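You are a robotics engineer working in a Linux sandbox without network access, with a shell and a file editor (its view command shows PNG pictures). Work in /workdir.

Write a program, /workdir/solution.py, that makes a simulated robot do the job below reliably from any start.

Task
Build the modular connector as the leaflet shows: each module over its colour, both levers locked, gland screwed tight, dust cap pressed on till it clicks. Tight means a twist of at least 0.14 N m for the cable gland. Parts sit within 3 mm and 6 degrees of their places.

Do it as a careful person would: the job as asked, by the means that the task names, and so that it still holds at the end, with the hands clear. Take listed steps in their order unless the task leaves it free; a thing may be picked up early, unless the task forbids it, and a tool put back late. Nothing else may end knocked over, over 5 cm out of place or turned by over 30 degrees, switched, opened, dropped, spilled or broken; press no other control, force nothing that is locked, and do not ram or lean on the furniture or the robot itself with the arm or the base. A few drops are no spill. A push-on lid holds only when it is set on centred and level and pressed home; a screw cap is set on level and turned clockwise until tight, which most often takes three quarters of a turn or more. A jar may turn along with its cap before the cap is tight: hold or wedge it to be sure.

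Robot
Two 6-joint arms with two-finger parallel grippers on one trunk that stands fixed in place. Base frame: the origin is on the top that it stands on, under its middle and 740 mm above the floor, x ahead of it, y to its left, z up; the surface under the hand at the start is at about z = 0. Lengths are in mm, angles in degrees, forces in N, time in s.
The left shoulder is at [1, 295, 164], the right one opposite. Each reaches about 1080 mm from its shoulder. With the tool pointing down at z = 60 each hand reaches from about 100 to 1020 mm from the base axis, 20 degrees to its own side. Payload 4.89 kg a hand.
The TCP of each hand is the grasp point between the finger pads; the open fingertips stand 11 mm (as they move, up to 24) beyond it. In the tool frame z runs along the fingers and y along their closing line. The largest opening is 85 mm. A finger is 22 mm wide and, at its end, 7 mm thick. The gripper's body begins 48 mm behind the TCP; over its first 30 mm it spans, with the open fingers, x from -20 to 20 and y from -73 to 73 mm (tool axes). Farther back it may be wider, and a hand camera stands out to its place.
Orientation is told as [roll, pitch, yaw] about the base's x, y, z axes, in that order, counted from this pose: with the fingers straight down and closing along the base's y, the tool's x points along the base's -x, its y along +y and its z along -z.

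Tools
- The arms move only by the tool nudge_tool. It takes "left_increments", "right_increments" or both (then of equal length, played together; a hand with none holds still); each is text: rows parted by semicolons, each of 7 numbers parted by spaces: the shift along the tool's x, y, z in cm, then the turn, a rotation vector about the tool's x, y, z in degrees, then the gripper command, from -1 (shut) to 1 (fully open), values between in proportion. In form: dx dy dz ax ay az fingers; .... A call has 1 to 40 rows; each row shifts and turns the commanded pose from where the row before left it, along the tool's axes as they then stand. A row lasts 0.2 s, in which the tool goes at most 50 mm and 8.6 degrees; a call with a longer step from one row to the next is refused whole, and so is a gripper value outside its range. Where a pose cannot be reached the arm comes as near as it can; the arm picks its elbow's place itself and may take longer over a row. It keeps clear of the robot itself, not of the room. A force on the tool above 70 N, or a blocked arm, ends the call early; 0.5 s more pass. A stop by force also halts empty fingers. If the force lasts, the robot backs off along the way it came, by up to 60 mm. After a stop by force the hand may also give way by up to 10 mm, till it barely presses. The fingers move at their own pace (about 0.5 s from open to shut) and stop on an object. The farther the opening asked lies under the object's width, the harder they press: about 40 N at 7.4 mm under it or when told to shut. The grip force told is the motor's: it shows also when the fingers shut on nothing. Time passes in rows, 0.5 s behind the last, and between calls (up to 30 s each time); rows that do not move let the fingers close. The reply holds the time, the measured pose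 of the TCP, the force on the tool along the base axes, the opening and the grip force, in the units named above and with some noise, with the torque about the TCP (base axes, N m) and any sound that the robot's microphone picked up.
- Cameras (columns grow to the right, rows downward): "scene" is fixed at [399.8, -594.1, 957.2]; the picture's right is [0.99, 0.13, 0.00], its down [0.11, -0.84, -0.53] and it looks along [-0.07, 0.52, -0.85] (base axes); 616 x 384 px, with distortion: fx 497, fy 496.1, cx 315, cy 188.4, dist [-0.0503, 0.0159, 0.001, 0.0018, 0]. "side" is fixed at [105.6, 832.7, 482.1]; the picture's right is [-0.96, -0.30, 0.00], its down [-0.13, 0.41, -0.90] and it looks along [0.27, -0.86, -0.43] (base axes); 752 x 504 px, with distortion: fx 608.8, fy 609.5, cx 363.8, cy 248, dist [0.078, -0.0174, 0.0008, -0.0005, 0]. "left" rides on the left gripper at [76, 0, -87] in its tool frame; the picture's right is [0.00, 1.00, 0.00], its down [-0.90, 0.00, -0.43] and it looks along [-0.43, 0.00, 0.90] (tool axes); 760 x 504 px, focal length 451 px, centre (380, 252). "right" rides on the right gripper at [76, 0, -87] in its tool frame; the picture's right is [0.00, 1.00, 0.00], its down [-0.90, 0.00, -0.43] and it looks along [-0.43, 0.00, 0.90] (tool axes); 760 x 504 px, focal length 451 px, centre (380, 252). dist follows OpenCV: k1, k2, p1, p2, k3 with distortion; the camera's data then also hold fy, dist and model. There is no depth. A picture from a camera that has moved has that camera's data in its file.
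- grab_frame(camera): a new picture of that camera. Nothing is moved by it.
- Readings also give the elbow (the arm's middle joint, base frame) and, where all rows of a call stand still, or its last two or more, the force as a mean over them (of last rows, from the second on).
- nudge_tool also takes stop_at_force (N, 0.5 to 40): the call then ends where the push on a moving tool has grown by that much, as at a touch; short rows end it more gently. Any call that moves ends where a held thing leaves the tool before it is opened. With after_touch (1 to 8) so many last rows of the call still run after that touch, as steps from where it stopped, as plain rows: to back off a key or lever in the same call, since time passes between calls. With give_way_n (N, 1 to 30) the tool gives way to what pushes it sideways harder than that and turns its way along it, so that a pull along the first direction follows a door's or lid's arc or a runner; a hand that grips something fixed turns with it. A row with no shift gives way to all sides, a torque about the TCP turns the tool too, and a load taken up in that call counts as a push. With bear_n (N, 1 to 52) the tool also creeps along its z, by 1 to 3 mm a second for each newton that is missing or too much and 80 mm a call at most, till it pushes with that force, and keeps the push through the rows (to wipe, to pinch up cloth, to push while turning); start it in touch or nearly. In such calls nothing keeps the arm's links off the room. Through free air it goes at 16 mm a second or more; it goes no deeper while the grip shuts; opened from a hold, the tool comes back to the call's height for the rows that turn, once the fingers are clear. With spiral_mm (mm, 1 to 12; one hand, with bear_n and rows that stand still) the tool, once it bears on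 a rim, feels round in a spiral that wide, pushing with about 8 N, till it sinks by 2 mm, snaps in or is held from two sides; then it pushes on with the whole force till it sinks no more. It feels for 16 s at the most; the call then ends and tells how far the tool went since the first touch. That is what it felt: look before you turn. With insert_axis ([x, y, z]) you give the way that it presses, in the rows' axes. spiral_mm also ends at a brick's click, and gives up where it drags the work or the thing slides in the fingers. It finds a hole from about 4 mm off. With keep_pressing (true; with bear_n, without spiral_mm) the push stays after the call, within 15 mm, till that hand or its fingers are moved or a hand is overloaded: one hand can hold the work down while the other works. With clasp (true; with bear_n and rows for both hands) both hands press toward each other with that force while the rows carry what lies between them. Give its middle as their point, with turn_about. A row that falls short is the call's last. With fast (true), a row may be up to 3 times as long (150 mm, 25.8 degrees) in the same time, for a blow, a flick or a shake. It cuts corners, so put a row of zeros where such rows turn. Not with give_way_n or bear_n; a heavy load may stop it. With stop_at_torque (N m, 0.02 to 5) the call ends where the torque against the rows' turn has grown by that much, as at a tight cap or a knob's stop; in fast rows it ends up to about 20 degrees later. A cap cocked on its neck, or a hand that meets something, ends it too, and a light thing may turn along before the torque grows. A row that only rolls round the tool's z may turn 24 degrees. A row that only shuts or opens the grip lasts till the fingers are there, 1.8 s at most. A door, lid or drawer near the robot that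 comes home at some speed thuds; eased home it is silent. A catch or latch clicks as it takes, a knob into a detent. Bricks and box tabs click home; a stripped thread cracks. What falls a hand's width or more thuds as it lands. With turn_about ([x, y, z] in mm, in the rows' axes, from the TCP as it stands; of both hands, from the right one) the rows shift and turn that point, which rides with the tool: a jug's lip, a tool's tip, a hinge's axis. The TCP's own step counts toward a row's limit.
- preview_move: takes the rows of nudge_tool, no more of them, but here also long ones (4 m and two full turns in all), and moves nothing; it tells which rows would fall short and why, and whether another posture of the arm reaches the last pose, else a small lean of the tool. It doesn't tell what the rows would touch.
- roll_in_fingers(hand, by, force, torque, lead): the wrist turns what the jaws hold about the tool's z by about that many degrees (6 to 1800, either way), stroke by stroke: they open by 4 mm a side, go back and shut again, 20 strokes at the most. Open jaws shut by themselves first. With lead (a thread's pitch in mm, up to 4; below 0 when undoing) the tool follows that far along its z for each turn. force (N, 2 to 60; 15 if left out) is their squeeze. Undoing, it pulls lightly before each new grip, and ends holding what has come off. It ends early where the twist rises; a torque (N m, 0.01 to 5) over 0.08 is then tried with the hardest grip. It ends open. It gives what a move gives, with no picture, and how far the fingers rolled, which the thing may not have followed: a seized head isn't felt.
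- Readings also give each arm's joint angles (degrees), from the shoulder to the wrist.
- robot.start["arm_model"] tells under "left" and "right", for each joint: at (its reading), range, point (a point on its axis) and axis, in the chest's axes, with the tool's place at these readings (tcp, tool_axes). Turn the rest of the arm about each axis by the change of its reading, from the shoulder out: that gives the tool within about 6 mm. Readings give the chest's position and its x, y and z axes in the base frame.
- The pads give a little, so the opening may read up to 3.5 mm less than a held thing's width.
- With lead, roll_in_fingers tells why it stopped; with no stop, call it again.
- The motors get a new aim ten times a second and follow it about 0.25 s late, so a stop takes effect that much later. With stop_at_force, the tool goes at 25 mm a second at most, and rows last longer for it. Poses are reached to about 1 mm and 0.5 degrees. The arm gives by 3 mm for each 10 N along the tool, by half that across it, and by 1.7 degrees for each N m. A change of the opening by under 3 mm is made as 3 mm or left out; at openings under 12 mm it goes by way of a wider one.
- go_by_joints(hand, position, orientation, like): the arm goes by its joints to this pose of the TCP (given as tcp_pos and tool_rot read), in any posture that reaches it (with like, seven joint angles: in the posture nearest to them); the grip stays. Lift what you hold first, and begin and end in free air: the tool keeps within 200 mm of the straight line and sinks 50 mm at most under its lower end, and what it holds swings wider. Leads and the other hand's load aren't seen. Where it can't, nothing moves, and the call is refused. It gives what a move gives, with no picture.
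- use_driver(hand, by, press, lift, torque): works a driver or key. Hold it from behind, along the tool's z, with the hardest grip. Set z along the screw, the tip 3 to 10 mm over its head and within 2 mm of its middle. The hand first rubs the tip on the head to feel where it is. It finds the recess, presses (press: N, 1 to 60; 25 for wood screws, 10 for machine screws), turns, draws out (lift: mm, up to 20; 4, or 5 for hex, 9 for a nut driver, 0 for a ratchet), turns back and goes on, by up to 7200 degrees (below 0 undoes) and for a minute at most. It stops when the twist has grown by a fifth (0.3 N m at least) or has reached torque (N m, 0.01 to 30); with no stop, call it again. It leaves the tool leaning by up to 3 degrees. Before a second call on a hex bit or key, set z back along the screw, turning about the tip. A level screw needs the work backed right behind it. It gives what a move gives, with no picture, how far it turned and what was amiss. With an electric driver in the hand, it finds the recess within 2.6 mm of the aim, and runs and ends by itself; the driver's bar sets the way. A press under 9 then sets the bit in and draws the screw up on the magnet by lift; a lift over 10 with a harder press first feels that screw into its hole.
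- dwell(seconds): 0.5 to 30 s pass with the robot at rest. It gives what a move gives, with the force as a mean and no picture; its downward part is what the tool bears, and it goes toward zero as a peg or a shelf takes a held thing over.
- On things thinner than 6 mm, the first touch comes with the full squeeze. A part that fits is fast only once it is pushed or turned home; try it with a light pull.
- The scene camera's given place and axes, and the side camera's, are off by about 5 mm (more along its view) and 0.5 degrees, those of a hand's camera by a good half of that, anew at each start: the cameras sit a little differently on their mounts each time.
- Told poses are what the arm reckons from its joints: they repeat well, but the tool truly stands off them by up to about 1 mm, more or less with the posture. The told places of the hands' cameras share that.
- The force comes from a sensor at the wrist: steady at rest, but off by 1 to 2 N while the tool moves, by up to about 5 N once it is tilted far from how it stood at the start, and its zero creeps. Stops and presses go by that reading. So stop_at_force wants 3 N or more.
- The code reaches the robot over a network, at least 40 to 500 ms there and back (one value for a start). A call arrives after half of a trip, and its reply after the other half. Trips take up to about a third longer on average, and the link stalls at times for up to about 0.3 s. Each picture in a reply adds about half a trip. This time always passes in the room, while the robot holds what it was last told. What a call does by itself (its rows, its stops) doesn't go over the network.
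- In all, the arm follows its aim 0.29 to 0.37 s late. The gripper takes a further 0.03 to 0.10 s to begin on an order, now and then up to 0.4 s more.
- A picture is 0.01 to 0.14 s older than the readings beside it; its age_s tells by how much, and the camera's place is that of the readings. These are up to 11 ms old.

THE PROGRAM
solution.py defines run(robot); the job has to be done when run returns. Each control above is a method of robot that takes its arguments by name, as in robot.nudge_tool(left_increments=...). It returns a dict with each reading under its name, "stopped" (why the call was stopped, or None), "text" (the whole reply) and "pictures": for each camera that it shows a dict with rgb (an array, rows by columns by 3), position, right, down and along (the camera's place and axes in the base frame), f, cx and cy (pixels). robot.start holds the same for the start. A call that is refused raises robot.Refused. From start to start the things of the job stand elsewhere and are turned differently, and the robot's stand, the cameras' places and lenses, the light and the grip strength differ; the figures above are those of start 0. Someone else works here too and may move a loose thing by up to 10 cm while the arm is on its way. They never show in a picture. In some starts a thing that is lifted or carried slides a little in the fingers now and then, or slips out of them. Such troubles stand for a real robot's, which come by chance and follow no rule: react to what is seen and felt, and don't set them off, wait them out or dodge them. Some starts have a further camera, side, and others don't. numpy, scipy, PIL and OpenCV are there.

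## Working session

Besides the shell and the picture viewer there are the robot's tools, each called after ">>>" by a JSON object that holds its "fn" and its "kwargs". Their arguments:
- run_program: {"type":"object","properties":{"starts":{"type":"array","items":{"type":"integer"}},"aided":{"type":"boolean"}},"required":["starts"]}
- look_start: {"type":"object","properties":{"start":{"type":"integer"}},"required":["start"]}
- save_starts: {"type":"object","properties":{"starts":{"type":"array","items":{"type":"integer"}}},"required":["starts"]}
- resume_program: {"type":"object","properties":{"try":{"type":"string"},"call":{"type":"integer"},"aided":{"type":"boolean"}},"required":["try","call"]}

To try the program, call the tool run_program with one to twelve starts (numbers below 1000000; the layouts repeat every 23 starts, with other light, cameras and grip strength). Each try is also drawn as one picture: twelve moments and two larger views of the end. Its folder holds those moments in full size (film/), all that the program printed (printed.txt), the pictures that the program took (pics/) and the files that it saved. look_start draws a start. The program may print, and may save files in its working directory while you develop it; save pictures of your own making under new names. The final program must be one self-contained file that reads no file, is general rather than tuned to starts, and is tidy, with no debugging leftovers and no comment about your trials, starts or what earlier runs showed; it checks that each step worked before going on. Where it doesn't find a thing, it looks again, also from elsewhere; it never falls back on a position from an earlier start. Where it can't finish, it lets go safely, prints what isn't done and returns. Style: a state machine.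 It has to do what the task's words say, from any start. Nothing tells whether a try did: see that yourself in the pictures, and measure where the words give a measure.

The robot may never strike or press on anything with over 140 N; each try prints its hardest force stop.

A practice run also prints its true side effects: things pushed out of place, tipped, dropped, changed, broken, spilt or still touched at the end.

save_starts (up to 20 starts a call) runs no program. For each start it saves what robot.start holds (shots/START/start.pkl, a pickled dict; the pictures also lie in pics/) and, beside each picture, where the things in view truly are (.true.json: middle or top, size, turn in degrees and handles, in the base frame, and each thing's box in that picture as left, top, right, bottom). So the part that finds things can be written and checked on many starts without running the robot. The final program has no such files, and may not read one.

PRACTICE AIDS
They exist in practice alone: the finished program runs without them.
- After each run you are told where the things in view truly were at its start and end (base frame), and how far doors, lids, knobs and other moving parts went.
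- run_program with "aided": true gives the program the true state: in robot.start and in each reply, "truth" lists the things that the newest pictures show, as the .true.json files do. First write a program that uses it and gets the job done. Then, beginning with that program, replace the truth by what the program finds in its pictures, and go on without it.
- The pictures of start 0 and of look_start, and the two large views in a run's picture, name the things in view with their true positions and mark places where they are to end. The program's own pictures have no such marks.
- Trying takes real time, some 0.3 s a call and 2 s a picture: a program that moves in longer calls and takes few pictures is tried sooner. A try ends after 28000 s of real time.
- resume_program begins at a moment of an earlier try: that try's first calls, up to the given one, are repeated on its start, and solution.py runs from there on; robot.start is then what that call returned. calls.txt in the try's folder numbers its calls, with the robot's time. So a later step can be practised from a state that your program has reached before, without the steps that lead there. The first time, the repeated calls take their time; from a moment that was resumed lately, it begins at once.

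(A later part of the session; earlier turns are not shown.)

>>> {"fn": "run_program", "kwargs": {"starts": [224,225,226,227,228,229,230,231,232,233,234,235]}}

```text
start 224: the program ran to its end; ended at 822 s after 559 calls; force stops 0; side effects: none; picture: runs/058_start224/film.png
truly, at the start (base frame, mm): base housing middle [248.0, -60.0, 17.0], turned -120.0 degrees; module frame middle [177.0, 290.0, 13.0], turned -76.0 degrees; guide pin middle [375.0, -60.0, 29.0], turned -90.0 degrees; guide bush middle [375.0, -100.0, 25.0], turned -90.0 degrees; power module middle [361.0, -184.0, 18.0], turned -94.0 degrees; pin module middle [255.0, -193.0, 18.0], turned -101.0 degrees; air module middle [424.0, -306.0, 18.0], turned -60.0 degrees; signal module middle [365.0, -304.0, 18.0], turned -104.0 degrees; control module middle [438.0, -231.0, 18.0], turned -123.0 degrees; earth module middle [368.0, -260.0, 18.0], turned -90.0 degrees; profile gasket middle [208.0, 146.0, 11.0], turned 32.0 degrees; connector hood middle [425.0, 263.0, 29.0], turned -74.0 degrees; cable gland middle [380.0, 406.0, 23.0], turned -75.0 degrees; dust cap middle [370.0, 25.0, 7.0], turned -78.0 degrees; parts carton middle [695.0, -420.0, 75.0], turned -92.0 degrees; leaflet middle [636.0, 47.0, 133.0], turned -74.0 degrees
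truly, at the end (base frame, mm): base housing middle [252.0, -62.0, 17.0], turned -121.0 degrees; module frame middle [252.0, -61.0, 37.0], turned -121.0 degrees; guide pin middle [283.0, -10.0, 55.0], turned -121.0 degrees; guide bush middle [222.0, -112.0, 51.0], turned -121.0 degrees; power module middle [275.0, -24.0, 47.0], turned -121.0 degrees; pin module middle [265.0, -39.0, 47.0], turned -121.0 degrees; air module middle [256.0, -54.0, 47.0], turned -121.0 degrees; signal module middle [248.0, -69.0, 47.0], turned -121.0 degrees; control module middle [239.0, -84.0, 47.0], turned -121.0 degrees; earth module middle [230.0, -99.0, 47.0], turned -121.0 degrees; profile gasket middle [253.0, -61.0, 37.0], turned 59.0 degrees; connector hood middle [253.0, -61.0, 69.0], turned -121.0 degrees; cable gland middle [253.0, -61.0, 112.0], turned -178.0 degrees; dust cap middle [253.0, -61.0, 135.0], turned 175.0 degrees; right locking lever middle [210.0, -132.0, 34.0], turned to 26.4 degrees (shut 0.0, open 52.0); left locking lever middle [288.0, 0.0, 48.0], turned to 52.0 degrees (shut 0.0, open 52.0)
truly, parts that move: right locking lever turns from 0 (shut) to 52 (open) degrees: -0 at the start, -0 to 27.4 on the way, 26.4 at the end; left locking lever turns from 0 (shut) to 52 (open) degrees: -0 at the start, -0 to 52 on the way, 52 at the end
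The connector is built.

start 225: the program ran to its end; ended at 821 s after 521 calls; force stops 0; side effects: none; picture: runs/058_start225/film.png
truly, at the start (base frame, mm): base housing middle [245.0, -83.0, 17.0], turned -72.0 degrees; module frame middle [283.0, 269.0, 13.0], turned -81.0 degrees; guide pin middle [375.0, -60.0, 29.0], turned -90.0 degrees; guide bush middle [375.0, -100.0, 25.0], turned -90.0 degrees; power module middle [436.0, -143.0, 18.0], turned -84.0 degrees; pin module middle [379.0, -188.0, 18.0], turned -110.0 degrees; air module middle [484.0, -209.0, 18.0], turned -89.0 degrees; signal module middle [229.0, -353.0, 18.0], turned -76.0 degrees; control module middle [419.0, -286.0, 18.0], turned -83.0 degrees; earth module middle [190.0, -244.0, 18.0], turned -112.0 degrees; profile gasket middle [233.0, 107.0, 11.0], turned 20.0 degrees; connector hood middle [382.0, 239.0, 29.0], turned -77.0 degrees; cable gland middle [394.0, 402.0, 23.0], turned -90.0 degrees; dust cap middle [427.0, -72.0, 7.0], turned -78.0 degrees; parts carton middle [695.0, -420.0, 75.0], turned -92.0 degrees; leaflet middle [654.0, -20.0, 133.0], turned -101.0 degrees
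truly, at the end (base frame, mm): base housing middle [248.0, -84.0, 17.0], turned -72.0 degrees; module frame middle [249.0, -85.0, 37.0], turned -72.0 degrees; guide pin middle [231.0, -28.0, 55.0], turned -72.0 degrees; guide bush middle [266.0, -141.0, 51.0], turned -73.0 degrees; power module middle [235.0, -44.0, 47.0], turned -72.0 degrees; pin module middle [241.0, -60.0, 47.0], turned -72.0 degrees; air module middle [246.0, -76.0, 47.0], turned -72.0 degrees; signal module middle [251.0, -93.0, 47.0], turned -72.0 degrees; control module middle [257.0, -110.0, 47.0], turned -72.0 degrees; earth module middle [262.0, -126.0, 47.0], turned -72.0 degrees; profile gasket middle [249.0, -84.0, 37.0], turned 108.0 degrees; connector hood middle [249.0, -84.0, 69.0], turned -72.0 degrees; cable gland middle [249.0, -84.0, 112.0], turned 164.0 degrees; dust cap middle [249.0, -84.0, 135.0], turned 173.0 degrees; right locking lever middle [270.0, -153.0, 48.0], turned to 52.0 degrees (shut 0.0, open 52.0); left locking lever middle [226.0, -16.0, 48.0], turned to 52.0 degrees (shut 0.0, open 52.0)
truly, parts that move: right locking lever turns from 0 (shut) to 52 (open) degrees: -0 at the start, -0 to 52 on the way, 52 at the end; left locking lever turns from 0 (shut) to 52 (open) degrees: -0 at the start, -0 to 52 on the way, 52 at the end
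The connector is built.

start 226: the program ran to its end; ended at 898 s after 526 calls; force stops 0; side effects: none; picture: runs/058_start226/film.png
truly, at the start (base frame, mm): base housing middle [239.0, -61.0, 17.0], turned -60.0 degrees; module frame middle [230.0, 244.0, 13.0], turned -82.0 degrees; guide pin middle [375.0, -60.0, 29.0], turned -90.0 degrees; guide bush middle [375.0, -100.0, 25.0], turned -90.0 degrees; power module middle [455.0, -131.0, 18.0], turned -67.0 degrees; pin module middle [329.0, -181.0, 18.0], turned -69.0 degrees; air module middle [434.0, -271.0, 18.0], turned -125.0 degrees; signal module middle [242.0, -197.0, 18.0], turned -73.0 degrees; control module middle [450.0, -205.0, 18.0], turned -115.0 degrees; earth module middle [271.0, -299.0, 18.0], turned -109.0 degrees; profile gasket middle [249.0, 87.0, 11.0], turned -10.0 degrees; connector hood middle [394.0, 244.0, 29.0], turned -62.0 degrees; cable gland middle [216.0, 378.0, 23.0], turned -73.0 degrees; dust cap middle [383.0, 70.0, 7.0], turned -61.0 degrees; leaflet middle [650.0, -2.0, 133.0], turned -85.0 degrees; parts carton middle [695.0, -420.0, 75.0], turned -92.0 degrees
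truly, at the end (base frame, mm): base housing middle [246.0, -60.0, 17.0], turned -61.0 degrees; module frame middle [247.0, -60.0, 37.0], turned -61.0 degrees; guide pin middle [218.0, -8.0, 55.0], turned -61.0 degrees; guide bush middle [275.0, -112.0, 51.0], turned -38.0 degrees; power module middle [226.0, -22.0, 47.0], turned -61.0 degrees; pin module middle [234.0, -37.0, 47.0], turned -61.0 degrees; air module middle [242.0, -52.0, 47.0], turned -61.0 degrees; signal module middle [251.0, -68.0, 47.0], turned -61.0 degrees; control module middle [259.0, -83.0, 47.0], turned -61.0 degrees; earth module middle [268.0, -98.0, 47.0], turned -61.0 degrees; profile gasket middle [247.0, -60.0, 37.0], turned -61.0 degrees; connector hood middle [247.0, -59.0, 69.0], turned -61.0 degrees; cable gland middle [247.0, -59.0, 112.0], turned -168.0 degrees; dust cap middle [247.0, -59.0, 135.0], turned -167.0 degrees; right locking lever middle [281.0, -123.0, 48.0], turned to 52.0 degrees (shut 0.0, open 52.0); left locking lever middle [211.0, 3.0, 48.0], turned to 52.0 degrees (shut 0.0, open 52.0)
truly, parts that move: right locking lever turns from 0 (shut) to 52 (open) degrees: -0 at the start, -0 to 52 on the way, 52 at the end; left locking lever turns from 0 (shut) to 52 (open) degrees: -0 at the start, -0 to 52 on the way, 52 at the end
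The connector is built.

start 227: the program ran to its end; ended at 840 s after 563 calls; force stops 0; side effects: none; picture: runs/058_start227/film.png
truly, at the start (base frame, mm): base housing middle [290.0, -68.0, 17.0], turned -74.0 degrees; module frame middle [203.0, 265.0, 13.0], turned -62.0 degrees; guide pin middle [375.0, -60.0, 29.0], turned -90.0 degrees; guide bush middle [375.0, -100.0, 25.0], turned -90.0 degrees; power module middle [428.0, -130.0, 18.0], turned -116.0 degrees; pin module middle [290.0, -187.0, 18.0], turned -104.0 degrees; air module middle [478.0, -201.0, 18.0], turned -94.0 degrees; signal module middle [316.0, -309.0, 18.0], turned -78.0 degrees; control module middle [357.0, -220.0, 18.0], turned -61.0 degrees; earth module middle [353.0, -271.0, 18.0], turned -94.0 degrees; profile gasket middle [264.0, 85.0, 11.0], turned 20.0 degrees; connector hood middle [414.0, 256.0, 29.0], turned -106.0 degrees; cable gland middle [410.0, 372.0, 23.0], turned -118.0 degrees; dust cap middle [390.0, 55.0, 7.0], turned -93.0 degrees; parts carton middle [695.0, -420.0, 75.0], turned -92.0 degrees; leaflet middle [658.0, -22.0, 133.0], turned -84.0 degrees
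truly, at the end (base frame, mm): base housing middle [295.0, -66.0, 17.0], turned -75.0 degrees; module frame middle [295.0, -66.0, 37.0], turned -75.0 degrees; guide pin middle [280.0, -8.0, 55.0], turned -75.0 degrees; guide bush middle [310.0, -124.0, 51.0], turned -75.0 degrees; power module middle [284.0, -24.0, 47.0], turned -75.0 degrees; pin module middle [289.0, -41.0, 47.0], turned -75.0 degrees; air module middle [293.0, -58.0, 47.0], turned -75.0 degrees; signal module middle [297.0, -74.0, 47.0], turned -76.0 degrees; control module middle [302.0, -92.0, 47.0], turned -76.0 degrees; earth module middle [306.0, -108.0, 47.0], turned -76.0 degrees; profile gasket middle [296.0, -66.0, 37.0], turned 105.0 degrees; connector hood middle [296.0, -66.0, 69.0], turned -75.0 degrees; cable gland middle [296.0, -66.0, 112.0], turned 131.0 degrees; dust cap middle [296.0, -66.0, 135.0], turned 155.0 degrees; right locking lever middle [313.0, -135.0, 48.0], turned to 52.0 degrees (shut 0.0, open 52.0); left locking lever middle [276.0, 3.0, 48.0], turned to 52.0 degrees (shut 0.0, open 52.0)
truly, parts that move: right locking lever turns from 0 (shut) to 52 (open) degrees: -0 at the start, -0 to 52 on the way, 52 at the end; left locking lever turns from 0 (shut) to 52 (open) degrees: -0 at the start, -0 to 52 on the way, 52 at the end
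The connector is built.

start 228: the program ran to its end; ended at 752 s after 545 calls; force stops 0; side effects: none; picture: runs/058_start228/film.png
truly, at the start (base frame, mm): base housing middle [282.0, -77.0, 17.0], turned -77.0 degrees; module frame middle [247.0, 300.0, 13.0], turned -94.0 degrees; guide pin middle [375.0, -60.0, 29.0], turned -90.0 degrees; guide bush middle [375.0, -100.0, 25.0], turned -90.0 degrees; power module middle [462.0, -92.0, 18.0], turned -90.0 degrees; pin module middle [184.0, -133.0, 18.0], turned -62.0 degrees; air module middle [436.0, -294.0, 18.0], turned -70.0 degrees; signal module middle [437.0, -181.0, 18.0], turned -99.0 degrees; control module middle [338.0, -311.0, 18.0], turned -54.0 degrees; earth module middle [363.0, -181.0, 18.0], turned -118.0 degrees; profile gasket middle [392.0, 114.0, 11.0], turned 36.0 degrees; connector hood middle [420.0, 272.0, 29.0], turned -76.0 degrees; cable gland middle [309.0, 263.0, 23.0], turned -95.0 degrees; dust cap middle [281.0, 116.0, 7.0], turned -60.0 degrees; leaflet middle [653.0, -8.0, 133.0], turned -90.0 degrees; parts carton middle [695.0, -420.0, 75.0], turned -92.0 degrees
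truly, at the end (base frame, mm): base housing middle [285.0, -73.0, 17.0], turned -77.0 degrees; module frame middle [286.0, -73.0, 37.0], turned -77.0 degrees; guide pin middle [273.0, -16.0, 55.0], turned -77.0 degrees; guide bush middle [299.0, -131.0, 51.0], turned -77.0 degrees; power module middle [276.0, -31.0, 47.0], turned -77.0 degrees; pin module middle [280.0, -48.0, 47.0], turned -77.0 degrees; air module middle [284.0, -65.0, 47.0], turned -77.0 degrees; signal module middle [288.0, -82.0, 47.0], turned -76.0 degrees; control module middle [292.0, -99.0, 47.0], turned -77.0 degrees; earth module middle [296.0, -116.0, 47.0], turned -76.0 degrees; profile gasket middle [286.0, -74.0, 37.0], turned 103.0 degrees; connector hood middle [286.0, -73.0, 69.0], turned -77.0 degrees; cable gland middle [286.0, -73.0, 112.0], turned 153.0 degrees; dust cap middle [286.0, -73.0, 135.0], turned -172.0 degrees; right locking lever middle [302.0, -143.0, 48.0], turned to 52.0 degrees (shut 0.0, open 52.0); left locking lever middle [269.0, -3.0, 48.0], turned to 52.0 degrees (shut 0.0, open 52.0)
truly, parts that move: right locking lever turns from 0 (shut) to 52 (open) degrees: -0 at the start, -0 to 52 on the way, 52 at the end; left locking lever turns from 0 (shut) to 52 (open) degrees: -0 at the start, -0 to 52 on the way, 52 at the end
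The connector is built.

start 229: the program ran to its end; ended at 825 s after 593 calls; force stops 0; side effects: none; picture: runs/058_start229/film.png
truly, at the start (base frame, mm): base housing middle [256.0, -25.0, 17.0], turned -87.0 degrees; module frame middle [191.0, 231.0, 13.0], turned -125.0 degrees; guide pin middle [375.0, -60.0, 29.0], turned -90.0 degrees; guide bush middle [375.0, -100.0, 25.0], turned -90.0 degrees; power module middle [321.0, -145.0, 18.0], turned -64.0 degrees; pin module middle [305.0, -208.0, 18.0], turned -59.0 degrees; air module middle [369.0, -350.0, 18.0], turned -126.0 degrees; signal module middle [220.0, -329.0, 18.0], turned -69.0 degrees; control module middle [390.0, -281.0, 18.0], turned -102.0 degrees; earth module middle [220.0, -187.0, 18.0], turned -129.0 degrees; profile gasket middle [383.0, 132.0, 11.0], turned 2.0 degrees; connector hood middle [391.0, 267.0, 29.0], turned -82.0 degrees; cable gland middle [358.0, 376.0, 23.0], turned -92.0 degrees; dust cap middle [318.0, 35.0, 7.0], turned -55.0 degrees; leaflet middle [655.0, -6.0, 133.0], turned -111.0 degrees; parts carton middle [695.0, -420.0, 75.0], turned -92.0 degrees
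truly, at the end (base frame, mm): base housing middle [257.0, -25.0, 17.0], turned -90.0 degrees; module frame middle [258.0, -24.0, 37.0], turned -89.0 degrees; guide pin middle [257.0, 35.0, 55.0], turned -89.0 degrees; guide bush middle [258.0, -83.0, 51.0], turned -89.0 degrees; power module middle [257.0, 19.0, 47.0], turned -89.0 degrees; pin module middle [257.0, 2.0, 47.0], turned -90.0 degrees; air module middle [258.0, -15.0, 47.0], turned -89.0 degrees; signal module middle [258.0, -33.0, 47.0], turned -89.0 degrees; control module middle [258.0, -50.0, 47.0], turned -89.0 degrees; earth module middle [258.0, -68.0, 47.0], turned -90.0 degrees; profile gasket middle [258.0, -24.0, 37.0], turned -89.0 degrees; connector hood middle [258.0, -24.0, 69.0], turned -89.0 degrees; cable gland middle [258.0, -24.0, 112.0], turned 162.0 degrees; dust cap middle [258.0, -24.0, 135.0], turned -159.0 degrees; right locking lever middle [258.0, -96.0, 48.0], turned to 52.0 degrees (shut 0.0, open 52.0); left locking lever middle [257.0, 47.0, 48.0], turned to 52.0 degrees (shut 0.0, open 52.0)
truly, parts that move: right locking lever turns from 0 (shut) to 52 (open) degrees: -0 at the start, -0 to 52 on the way, 52 at the end; left locking lever turns from 0 (shut) to 52 (open) degrees: -0 at the start, -0 to 52 on the way, 52 at the end
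The connector is built.

start 230: the program ran to its end; ended at 3073 s after 1803 calls; force stops 1, the hardest at 70 N; side effects: none; picture: runs/058_start230/film.png
truly, at the start (base frame, mm): base housing middle [238.0, -80.0, 17.0], turned -64.0 degrees; module frame middle [275.0, 238.0, 13.0], turned -96.0 degrees; guide pin middle [375.0, -60.0, 29.0], turned -90.0 degrees; guide bush middle [375.0, -100.0, 25.0], turned -90.0 degrees; power module middle [381.0, -190.0, 18.0], turned -110.0 degrees; pin module middle [240.0, -255.0, 18.0], turned -104.0 degrees; air module middle [242.0, -341.0, 18.0], turned -83.0 degrees; signal module middle [177.0, -339.0, 18.0], turned -58.0 degrees; control module middle [306.0, -308.0, 18.0], turned -86.0 degrees; earth module middle [355.0, -244.0, 18.0], turned -89.0 degrees; profile gasket middle [304.0, 118.0, 11.0], turned -10.0 degrees; connector hood middle [421.0, 249.0, 29.0], turned -68.0 degrees; cable gland middle [258.0, 354.0, 23.0], turned -65.0 degrees; dust cap middle [336.0, 26.0, 7.0], turned -87.0 degrees; leaflet middle [641.0, -18.0, 133.0], turned -103.0 degrees; parts carton middle [695.0, -420.0, 75.0], turned -92.0 degrees
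truly, at the end (base frame, mm): base housing middle [240.0, -76.0, 17.0], turned -65.0 degrees; module frame middle [239.0, -75.0, 37.0], turned -65.0 degrees; guide pin middle [214.0, -22.0, 55.0], turned -63.0 degrees; guide bush middle [258.0, -133.0, 62.0], turned -77.0 degrees; power module middle [221.0, -36.0, 47.0], turned -64.0 degrees; pin module middle [228.0, -52.0, 47.0], turned -65.0 degrees; air module middle [235.0, -68.0, 47.0], turned -64.0 degrees; signal module middle [243.0, -83.0, 47.0], turned -65.0 degrees; control module middle [250.0, -99.0, 47.0], turned -65.0 degrees; earth module middle [258.0, -115.0, 47.0], turned -65.0 degrees; profile gasket middle [240.0, -76.0, 37.0], turned -65.0 degrees; connector hood middle [239.0, -75.0, 69.0], turned -65.0 degrees; cable gland middle [239.0, -75.0, 112.0], turned -169.0 degrees; dust cap middle [160.0, -140.0, 7.0], turned 140.0 degrees; right locking lever middle [270.0, -141.0, 48.0], turned to 52.0 degrees (shut 0.0, open 52.0); left locking lever middle [209.0, -11.0, 48.0], turned to 52.0 degrees (shut 0.0, open 52.0)
truly, parts that move: right locking lever turns from 0 (shut) to 52 (open) degrees: -0 at the start, -0 to 52 on the way, 52 at the end; left locking lever turns from 0 (shut) to 52 (open) degrees: -0 at the start, -0 to 52 on the way, 52 at the end
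Stopped because it does not go in. Not done: dust cap.

start 231: the program ran to its end; ended at 942 s after 534 calls; force stops 0; side effects: none; picture: runs/058_start231/film.png
truly, at the start (base frame, mm): base housing middle [254.0, -72.0, 17.0], turned -76.0 degrees; module frame middle [228.0, 260.0, 13.0], turned -105.0 degrees; guide pin middle [375.0, -60.0, 29.0], turned -90.0 degrees; guide bush middle [375.0, -100.0, 25.0], turned -90.0 degrees; power module middle [408.0, -172.0, 18.0], turned -62.0 degrees; pin module middle [164.0, -135.0, 18.0], turned -107.0 degrees; air module middle [370.0, -346.0, 18.0], turned -98.0 degrees; signal module middle [237.0, -258.0, 18.0], turned -100.0 degrees; control module middle [401.0, -250.0, 18.0], turned -81.0 degrees; earth module middle [273.0, -195.0, 18.0], turned -61.0 degrees; profile gasket middle [333.0, 107.0, 11.0], turned 0.0 degrees; connector hood middle [391.0, 249.0, 29.0], turned -104.0 degrees; cable gland middle [227.0, 380.0, 23.0], turned -121.0 degrees; dust cap middle [428.0, -47.0, 7.0], turned -63.0 degrees; parts carton middle [695.0, -420.0, 75.0], turned -92.0 degrees; leaflet middle [633.0, 17.0, 133.0], turned -76.0 degrees
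truly, at the end (base frame, mm): base housing middle [256.0, -72.0, 17.0], turned -76.0 degrees; module frame middle [256.0, -72.0, 37.0], turned -77.0 degrees; guide pin middle [242.0, -15.0, 55.0], turned -76.0 degrees; guide bush middle [270.0, -129.0, 51.0], turned -76.0 degrees; power module middle [246.0, -30.0, 47.0], turned -77.0 degrees; pin module middle [250.0, -47.0, 47.0], turned -77.0 degrees; air module middle [254.0, -64.0, 47.0], turned -77.0 degrees; signal module middle [258.0, -81.0, 47.0], turned -76.0 degrees; control module middle [262.0, -97.0, 47.0], turned -77.0 degrees; earth module middle [266.0, -114.0, 47.0], turned -76.0 degrees; profile gasket middle [256.0, -72.0, 37.0], turned -77.0 degrees; connector hood middle [256.0, -72.0, 69.0], turned -77.0 degrees; cable gland middle [256.0, -72.0, 112.0], turned 130.0 degrees; dust cap middle [256.0, -72.0, 135.0], turned -172.0 degrees; right locking lever middle [272.0, -142.0, 48.0], turned to 52.0 degrees (shut 0.0, open 52.0); left locking lever middle [239.0, -2.0, 48.0], turned to 52.0 degrees (shut 0.0, open 52.0)
truly, parts that move: right locking lever turns from 0 (shut) to 52 (open) degrees: -0 at the start, -0 to 52 on the way, 52 at the end; left locking lever turns from 0 (shut) to 52 (open) degrees: -0 at the start, -0 to 52 on the way, 52 at the end
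The connector is built.

start 232: the program ran to its end; ended at 985 s after 635 calls; force stops 0; side effects: none; picture: runs/058_start232/film.png
truly, at the start (base frame, mm): base housing middle [241.0, -99.0, 17.0], turned -68.0 degrees; module frame middle [233.0, 246.0, 13.0], turned -82.0 degrees; guide pin middle [375.0, -60.0, 29.0], turned -90.0 degrees; guide bush middle [375.0, -100.0, 25.0], turned -90.0 degrees; power module middle [452.0, -154.0, 18.0], turned -81.0 degrees; pin module middle [335.0, -198.0, 18.0], turned -106.0 degrees; air module middle [377.0, -341.0, 18.0], turned -101.0 degrees; signal module middle [290.0, -310.0, 18.0], turned -84.0 degrees; control module middle [459.0, -217.0, 18.0], turned -93.0 degrees; earth module middle [280.0, -249.0, 18.0], turned -92.0 degrees; profile gasket middle [201.0, 80.0, 11.0], turned -12.0 degrees; connector hood middle [411.0, 287.0, 29.0], turned -73.0 degrees; cable gland middle [208.0, 376.0, 23.0], turned -92.0 degrees; dust cap middle [331.0, 52.0, 7.0], turned -100.0 degrees; leaflet middle [631.0, 10.0, 133.0], turned -98.0 degrees; parts carton middle [695.0, -420.0, 75.0], turned -92.0 degrees
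truly, at the end (base frame, mm): base housing middle [245.0, -102.0, 17.0], turned -71.0 degrees; module frame middle [246.0, -102.0, 37.0], turned -70.0 degrees; guide pin middle [226.0, -46.0, 55.0], turned -70.0 degrees; guide bush middle [265.0, -158.0, 51.0], turned -58.0 degrees; power module middle [231.0, -61.0, 47.0], turned -70.0 degrees; pin module middle [237.0, -78.0, 47.0], turned -71.0 degrees; air module middle [243.0, -94.0, 47.0], turned -70.0 degrees; signal module middle [249.0, -110.0, 47.0], turned -71.0 degrees; control module middle [254.0, -127.0, 47.0], turned -70.0 degrees; earth module middle [260.0, -143.0, 47.0], turned -70.0 degrees; profile gasket middle [246.0, -102.0, 37.0], turned -70.0 degrees; connector hood middle [246.0, -101.0, 69.0], turned -70.0 degrees; cable gland middle [246.0, -101.0, 112.0], turned 149.0 degrees; dust cap middle [246.0, -101.0, 135.0], turned 149.0 degrees; right locking lever middle [269.0, -170.0, 48.0], turned to 52.0 degrees (shut 0.0, open 52.0); left locking lever middle [222.0, -35.0, 48.0], turned to 52.0 degrees (shut 0.0, open 52.0)
truly, parts that move: right locking lever turns from 0 (shut) to 52 (open) degrees: -0 at the start, -0 to 52 on the way, 52 at the end; left locking lever turns from 0 (shut) to 52 (open) degrees: -0 at the start, -0 to 52 on the way, 52 at the end
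The connector is built.

start 233: the program ran to its end; ended at 895 s after 538 calls; force stops 0; side effects: none; picture: runs/058_start233/film.png
truly, at the start (base frame, mm): base housing middle [231.0, -64.0, 17.0], turned -82.0 degrees; module frame middle [159.0, 246.0, 13.0], turned -107.0 degrees; guide pin middle [375.0, -60.0, 29.0], turned -90.0 degrees; guide bush middle [375.0, -100.0, 25.0], turned -90.0 degrees; power module middle [411.0, -186.0, 18.0], turned -128.0 degrees; pin module middle [312.0, -154.0, 18.0], turned -102.0 degrees; air module middle [399.0, -320.0, 18.0], turned -117.0 degrees; signal module middle [270.0, -296.0, 18.0], turned -96.0 degrees; control module middle [391.0, -263.0, 18.0], turned -64.0 degrees; earth module middle [279.0, -235.0, 18.0], turned -118.0 degrees; profile gasket middle [410.0, 99.0, 11.0], turned 9.0 degrees; connector hood middle [397.0, 291.0, 29.0], turned -70.0 degrees; cable gland middle [309.0, 307.0, 23.0], turned -95.0 degrees; dust cap middle [453.0, -46.0, 7.0], turned -53.0 degrees; parts carton middle [695.0, -420.0, 75.0], turned -92.0 degrees; leaflet middle [636.0, 7.0, 133.0], turned -86.0 degrees
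truly, at the end (base frame, mm): base housing middle [235.0, -63.0, 17.0], turned -82.0 degrees; module frame middle [235.0, -63.0, 37.0], turned -82.0 degrees; guide pin middle [227.0, -4.0, 55.0], turned -62.0 degrees; guide bush middle [243.0, -122.0, 51.0], turned -82.0 degrees; power module middle [229.0, -20.0, 47.0], turned -82.0 degrees; pin module middle [232.0, -38.0, 47.0], turned -82.0 degrees; air module middle [234.0, -55.0, 47.0], turned -82.0 degrees; signal module middle [237.0, -72.0, 47.0], turned -82.0 degrees; control module middle [239.0, -89.0, 47.0], turned -83.0 degrees; earth module middle [241.0, -107.0, 47.0], turned -82.0 degrees; profile gasket middle [236.0, -64.0, 37.0], turned 98.0 degrees; connector hood middle [236.0, -63.0, 69.0], turned -82.0 degrees; cable gland middle [236.0, -63.0, 112.0], turned 158.0 degrees; dust cap middle [236.0, -63.0, 135.0], turned -158.0 degrees; right locking lever middle [245.0, -134.0, 48.0], turned to 52.0 degrees (shut 0.0, open 52.0); left locking lever middle [225.0, 8.0, 48.0], turned to 52.0 degrees (shut 0.0, open 52.0)
truly, parts that move: right locking lever turns from 0 (shut) to 52 (open) degrees: -0 at the start, -0 to 52 on the way, 52 at the end; left locking lever turns from 0 (shut) to 52 (open) degrees: -0 at the start, -0 to 52 on the way, 52 at the end
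The connector is built.

start 234: the program ran to its end; ended at 797 s after 587 calls; force stops 0; side effects: none; picture: runs/058_start234/film.png
truly, at the start (base frame, mm): base housing middle [248.0, -97.0, 17.0], turned -115.0 degrees; module frame middle [170.0, 220.0, 13.0], turned -91.0 degrees; guide pin middle [375.0, -60.0, 29.0], turned -90.0 degrees; guide bush middle [375.0, -100.0, 25.0], turned -90.0 degrees; power module middle [433.0, -137.0, 18.0], turned -60.0 degrees; pin module middle [377.0, -158.0, 18.0], turned -90.0 degrees; air module middle [380.0, -219.0, 18.0], turned -77.0 degrees; signal module middle [316.0, -302.0, 18.0], turned -105.0 degrees; control module middle [437.0, -183.0, 18.0], turned -86.0 degrees; earth module middle [235.0, -295.0, 18.0], turned -116.0 degrees; profile gasket middle [233.0, 44.0, 11.0], turned 7.0 degrees; connector hood middle [399.0, 284.0, 29.0], turned -64.0 degrees; cable gland middle [299.0, 396.0, 23.0], turned -56.0 degrees; dust cap middle [350.0, 42.0, 7.0], turned -107.0 degrees; leaflet middle [650.0, -29.0, 133.0], turned -106.0 degrees; parts carton middle [695.0, -420.0, 75.0], turned -92.0 degrees
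truly, at the end (base frame, mm): base housing middle [252.0, -97.0, 17.0], turned -116.0 degrees; module frame middle [253.0, -96.0, 37.0], turned -116.0 degrees; guide pin middle [279.0, -43.0, 55.0], turned -117.0 degrees; guide bush middle [227.0, -149.0, 51.0], turned -116.0 degrees; power module middle [272.0, -57.0, 47.0], turned -116.0 degrees; pin module middle [264.0, -73.0, 47.0], turned -116.0 degrees; air module middle [257.0, -89.0, 47.0], turned -116.0 degrees; signal module middle [249.0, -104.0, 47.0], turned -116.0 degrees; control module middle [241.0, -120.0, 47.0], turned -117.0 degrees; earth module middle [233.0, -135.0, 47.0], turned -117.0 degrees; profile gasket middle [252.0, -96.0, 37.0], turned 64.0 degrees; connector hood middle [253.0, -96.0, 69.0], turned -116.0 degrees; cable gland middle [253.0, -96.0, 112.0], turned -171.0 degrees; dust cap middle [253.0, -96.0, 135.0], turned 142.0 degrees; right locking lever middle [220.0, -161.0, 48.0], turned to 52.0 degrees (shut 0.0, open 52.0); left locking lever middle [283.0, -32.0, 48.0], turned to 52.0 degrees (shut 0.0, open 52.0)
truly, parts that move: right locking lever turns from 0 (shut) to 52 (open) degrees: -0 at the start, -0 to 52 on the way, 52 at the end; left locking lever turns from 0 (shut) to 52 (open) degrees: -0 at the start, -0 to 52 on the way, 52 at the end
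The connector is built.

start 235: the program ran to its end; ended at 974 s after 572 calls; force stops 0; side effects: none; picture: runs/058_start235/film.png
truly, at the start (base frame, mm): base housing middle [253.0, -83.0, 17.0], turned -66.0 degrees; module frame middle [182.0, 280.0, 13.0], turned -115.0 degrees; guide pin middle [375.0, -60.0, 29.0], turned -90.0 degrees; guide bush middle [375.0, -100.0, 25.0], turned -90.0 degrees; power module middle [484.0, -109.0, 18.0], turned -120.0 degrees; pin module middle [381.0, -182.0, 18.0], turned -109.0 degrees; air module middle [374.0, -332.0, 18.0], turned -77.0 degrees; signal module middle [245.0, -346.0, 18.0], turned -72.0 degrees; control module middle [416.0, -265.0, 18.0], turned -124.0 degrees; earth module middle [274.0, -196.0, 18.0], turned -81.0 degrees; profile gasket middle [318.0, 114.0, 11.0], turned 32.0 degrees; connector hood middle [440.0, 280.0, 29.0], turned -71.0 degrees; cable gland middle [357.0, 415.0, 23.0], turned -114.0 degrees; dust cap middle [349.0, 8.0, 7.0], turned -88.0 degrees; parts carton middle [695.0, -420.0, 75.0], turned -92.0 degrees; leaflet middle [643.0, -50.0, 133.0], turned -89.0 degrees
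truly, at the end (base frame, mm): base housing middle [254.0, -85.0, 17.0], turned -66.0 degrees; module frame middle [255.0, -85.0, 37.0], turned -66.0 degrees; guide pin middle [230.0, -31.0, 55.0], turned -66.0 degrees; guide bush middle [279.0, -139.0, 51.0], turned -65.0 degrees; power module middle [237.0, -46.0, 47.0], turned -65.0 degrees; pin module middle [243.0, -61.0, 47.0], turned -65.0 degrees; air module middle [251.0, -77.0, 47.0], turned -66.0 degrees; signal module middle [258.0, -93.0, 47.0], turned -66.0 degrees; control module middle [265.0, -109.0, 47.0], turned -66.0 degrees; earth module middle [272.0, -125.0, 47.0], turned -65.0 degrees; profile gasket middle [255.0, -85.0, 37.0], turned 114.0 degrees; connector hood middle [255.0, -84.0, 69.0], turned -66.0 degrees; cable gland middle [255.0, -84.0, 112.0], turned 130.0 degrees; dust cap middle [255.0, -84.0, 135.0], turned -132.0 degrees; right locking lever middle [284.0, -151.0, 48.0], turned to 52.0 degrees (shut 0.0, open 52.0); left locking lever middle [225.0, -20.0, 48.0], turned to 52.0 degrees (shut 0.0, open 52.0)
truly, parts that move: right locking lever turns from 0 (shut) to 52 (open) degrees: -0 at the start, -0 to 52 on the way, 52 at the end; left locking lever turns from 0 (shut) to 52 (open) degrees: -0 at the start, -0 to 52 on the way, 52 at the end
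The connector is built.
```

```bash
cd /workdir && ls runs/058_start224 runs/058_start224/pics | head -30; ls runs/058_start224/pics | wc -l; head -c 1500 runs/058_start224/calls.txt; echo; cat runs/058_start224/printed.txt
```

```text
runs/058_start224:
calls.txt
film
film.png
pics
printed.txt
solution.py

runs/058_start224/pics:
000_left.json
000_left.png
000_right.json
000_right.png
000_scene.json
000_scene.png
000_side.json
000_side.png
008_right.json
008_right.png
013_right.json
013_right.png
017_right.json
017_right.png
022_right.json
022_right.png
026_right.json
026_right.png
031_right.json
031_right.png
036_right.json
188
1 2.3 s nudge_tool
2 5.1 s nudge_tool
3 7.7 s nudge_tool
4 7.8 s preview_move
5 8.0 s preview_move
6 9.8 s nudge_tool
7 9.9 s grab_frame
8 10.1 s preview_move
9 10.2 s preview_move
10 12.0 s nudge_tool
11 12.2 s grab_frame
12 12.4 s preview_move
13 12.5 s preview_move
14 14.9 s nudge_tool
15 15.0 s grab_frame
16 15.3 s preview_move
17 15.4 s preview_move
18 17.2 s nudge_tool
19 17.3 s grab_frame
20 17.6 s preview_move
21 17.7 s preview_move
22 20.1 s nudge_tool
23 20.2 s grab_frame
24 20.5 s preview_move
25 20.6 s preview_move
26 22.4 s nudge_tool
27 22.6 s grab_frame
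28 27.5 s preview_move
29 27.7 s preview_move
30 30.8 s nudge_tool
31 31.0 s grab_frame
32 31.2 s preview_move
33 31.4 s preview_move
34 32.9 s nudge_tool
35 33.1 s grab_frame
36 33.3 s preview_move
37 33.4 s preview_move
38 36.8 s nudge_tool
39 37.2 s grab_frame
40 37.4 s preview_move
41 37.5 s preview_move
42 39.1 s nudge_tool
43 39.2 s grab_frame
44 39.5 s preview_move
45 39.6 s preview_move
46 43.0 s nudge_tool
47 43.1 s grab_frame
48 43.3 s preview_move
49 43.5 s preview_move
50 51.3 s nudge_tool
51 51.4 s grab_frame
52 81.6 s preview_move
53 87.6 s nudge_tool
54 87.8 s grab_frame
55 88.0 s preview_move
56 88.1 s preview_move
57 93.1 s nudge_tool
58 93.2 s grab_frame
59 94.8 s nudge_tool
60 94.9 s grab_frame
61 96.2 s nudge_tool
62 98.5 s nudge_tool
63 100.5 s nudge_tool
64 100.7 s grab_frame
65 102.5 s nudge_tool
66 102.7 s preview_move
67 105.9 s nudge_tool
68 106.0 s grab_frame
69 108.4 s nudge_tool
70 1
The connector is built.
```

View /workdir/runs/058_start224/film.png

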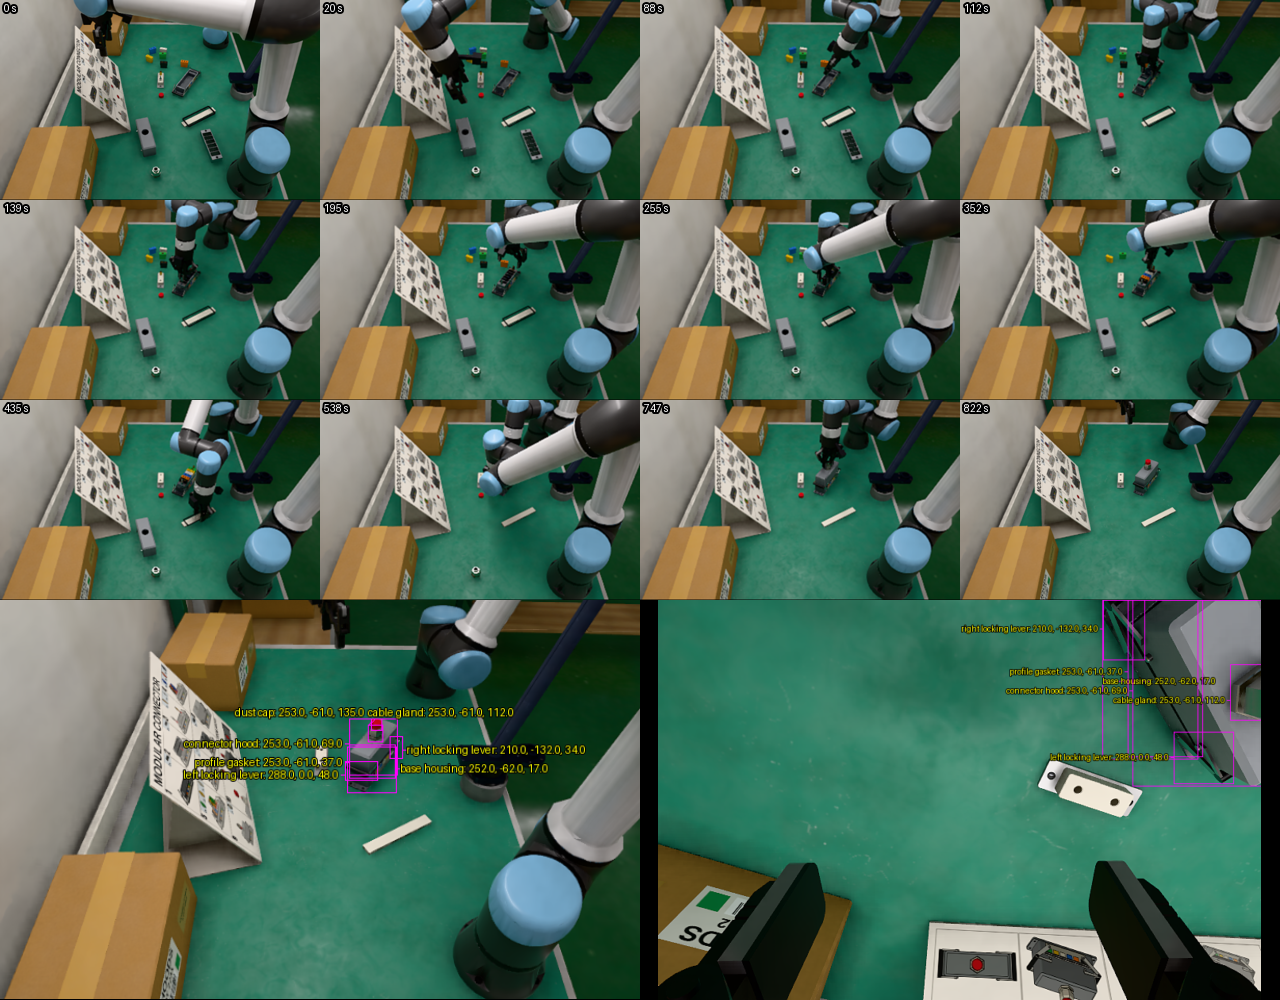

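```bash
cd /workdir && awk '$2>500 && $2<690' runs/058_start224/calls.txt | awk '{printf "%s:%s:%s ", $1,$2,substr($4,1,1)}'; echo; ls runs/058_start224/pics/*.png | tail -24 | xargs -n1 basename | tr '\n' ' '; cat tmp/cr2.py
```

```text
366:500.1:n 367:503.1:n 368:503.2:p 369:503.4:p 370:507.6:n 371:507.7:g 372:508.0:p 373:511.2:n 374:513.0:n 375:515.0:n 376:516.6:n 377:519.3:n 378:521.6:n 379:523.2:n 380:524.8:n 381:526.4:n 382:528.0:n 383:529.6:n 384:531.2:n 385:532.8:n 386:534.4:n 387:536.0:n 388:537.0:n 389:538.4:n 390:540.0:n 391:540.1:p 392:542.7:n 393:544.5:n 394:544.7:g 395:544.9:p 396:546.3:n 397:546.5:p 398:550.5:n 399:550.6:p 400:550.8:p 401:550.9:p 402:551.0:p 403:551.2:p 404:551.3:p 405:551.5:p 406:551.6:p 407:551.8:p 408:551.9:p 409:554.6:n 410:554.8:g 411:555.1:p 412:559.6:n 413:561.5:n 414:563.5:n 415:564.9:n 416:567.6:n 417:569.7:n 418:571.3:n 419:572.9:n 420:574.5:n 421:576.0:n 422:577.6:n 423:578.6:n 424:580.4:n 425:582.2:n 426:582.4:p 427:586.5:n 428:588.3:n 429:588.5:g 430:590.0:n 431:591.2:n 432:592.6:n 433:592.7:p 434:594.1:n 435:595.3:n 436:596.3:n 437:596.4:p 438:597.8:n 439:600.8:n 440:601.0:p 441:603.3:n 442:606.3:n 443:606.5:p 444:606.6:p 445:606.7:p 446:606.9:p 447:607.0:p 448:607.1:p 449:607.3:p 450:607.4:p 451:607.6:p 452:607.7:p 453:610.3:n 454:610.4:g 455:610.7:p 456:615.5:n 457:617.3:n 458:619.3:n 459:620.7:n 460:623.5:n 461:625.5:n 462:627.1:n 463:628.7:n 464:630.3:n 465:631.9:n 466:633.5:n 467:634.5:n 468:636.3:n 469:637.9:n 470:638.0:p 471:642.2:n 472:644.2:n 473:644.3:g 474:644.6:p 475:646.1:n 476:649.1:n 477:649.2:p 478:649.4:p 479:654.5:n 480:654.7:g 481:656.2:n 482:656.3:g 483:657.6:n 484:659.8:n 485:661.2:n 486:661.4:g 487:663.4:n 488:663.6:p 489:671.0:n 490:671.1:g 491:672.9:n 492:674.1:n 493:675.3:n 494:676.5:n 495:677.7:n 496:680.0:n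 497:689.2:n 
359_right.png 366_right.png 371_right.png 376_right.png 378_right.png 382_right.png 386_right.png 404_right.png 411_left.png 436_left.png 452_right.png 472_right.png 498_right.png 518_right.png 525_right.png 527_right.png 531_right.png 536_right.png 576_right.png 580_right.png 582_right.png 588_right.png 593_right.png 606_right.png # usage: cr2.py cols mm RUN:x,y,z:n,n ... crops round a given place
exec(open('/workdir/tmp/off.py').read())
out=[]; mm=float(sys.argv[2])
for a in sys.argv[3:]:
    d,c0,ns=a.split(':'); R=recs(d)
    for k in map(int,ns.split(',')):
            v=mkview(R[k]); q=carry(inv(v.camera),eval(c0)); c=v.pixels(q); s=380/(mm*v.focal/q[2])
            M=np.array([[s,0,190-s*c[0]],[0,s,190-s*c[1]]]); im=cv2.warpAffine(v.image[...,::-1].clip(0,255).astype(np.uint8),M,(380,380),flags=cv2.INTER_CUBIC)
            out.append(label(im,f'{d[-2:]}#{k}'))
n=int(sys.argv[1]); out+=[out[0]*0]*(-len(out)%n)
cv2.imwrite('/workdir/tmp/m.png',np.vstack([np.hstack(out[i:i+n]) for i in range(0,len(out),n)]))
```

```bash
cd /workdir && python3 -c "
import cv2,numpy as np
ims=[cv2.imread(f'runs/058_start224/pics/{n}_right.png') for n in (452,472,498,518)]
cv2.imwrite('tmp/m.png',np.vstack([np.hstack(ims[:2]),np.hstack(ims[2:])]))"; cat runs/058_start224/pics/518_right.json | head -c 900
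```

```text
{"position": [154.7, -223.8, 248.5], "right": [-0.8627, 0.5057, 0.0018], "down": [0.4146, 0.7052, 0.5752], "along": [0.2896, 0.497, -0.818], "f": 450.9, "cx": 380.0, "cy": 252.0, "age_s": 0.037}
```

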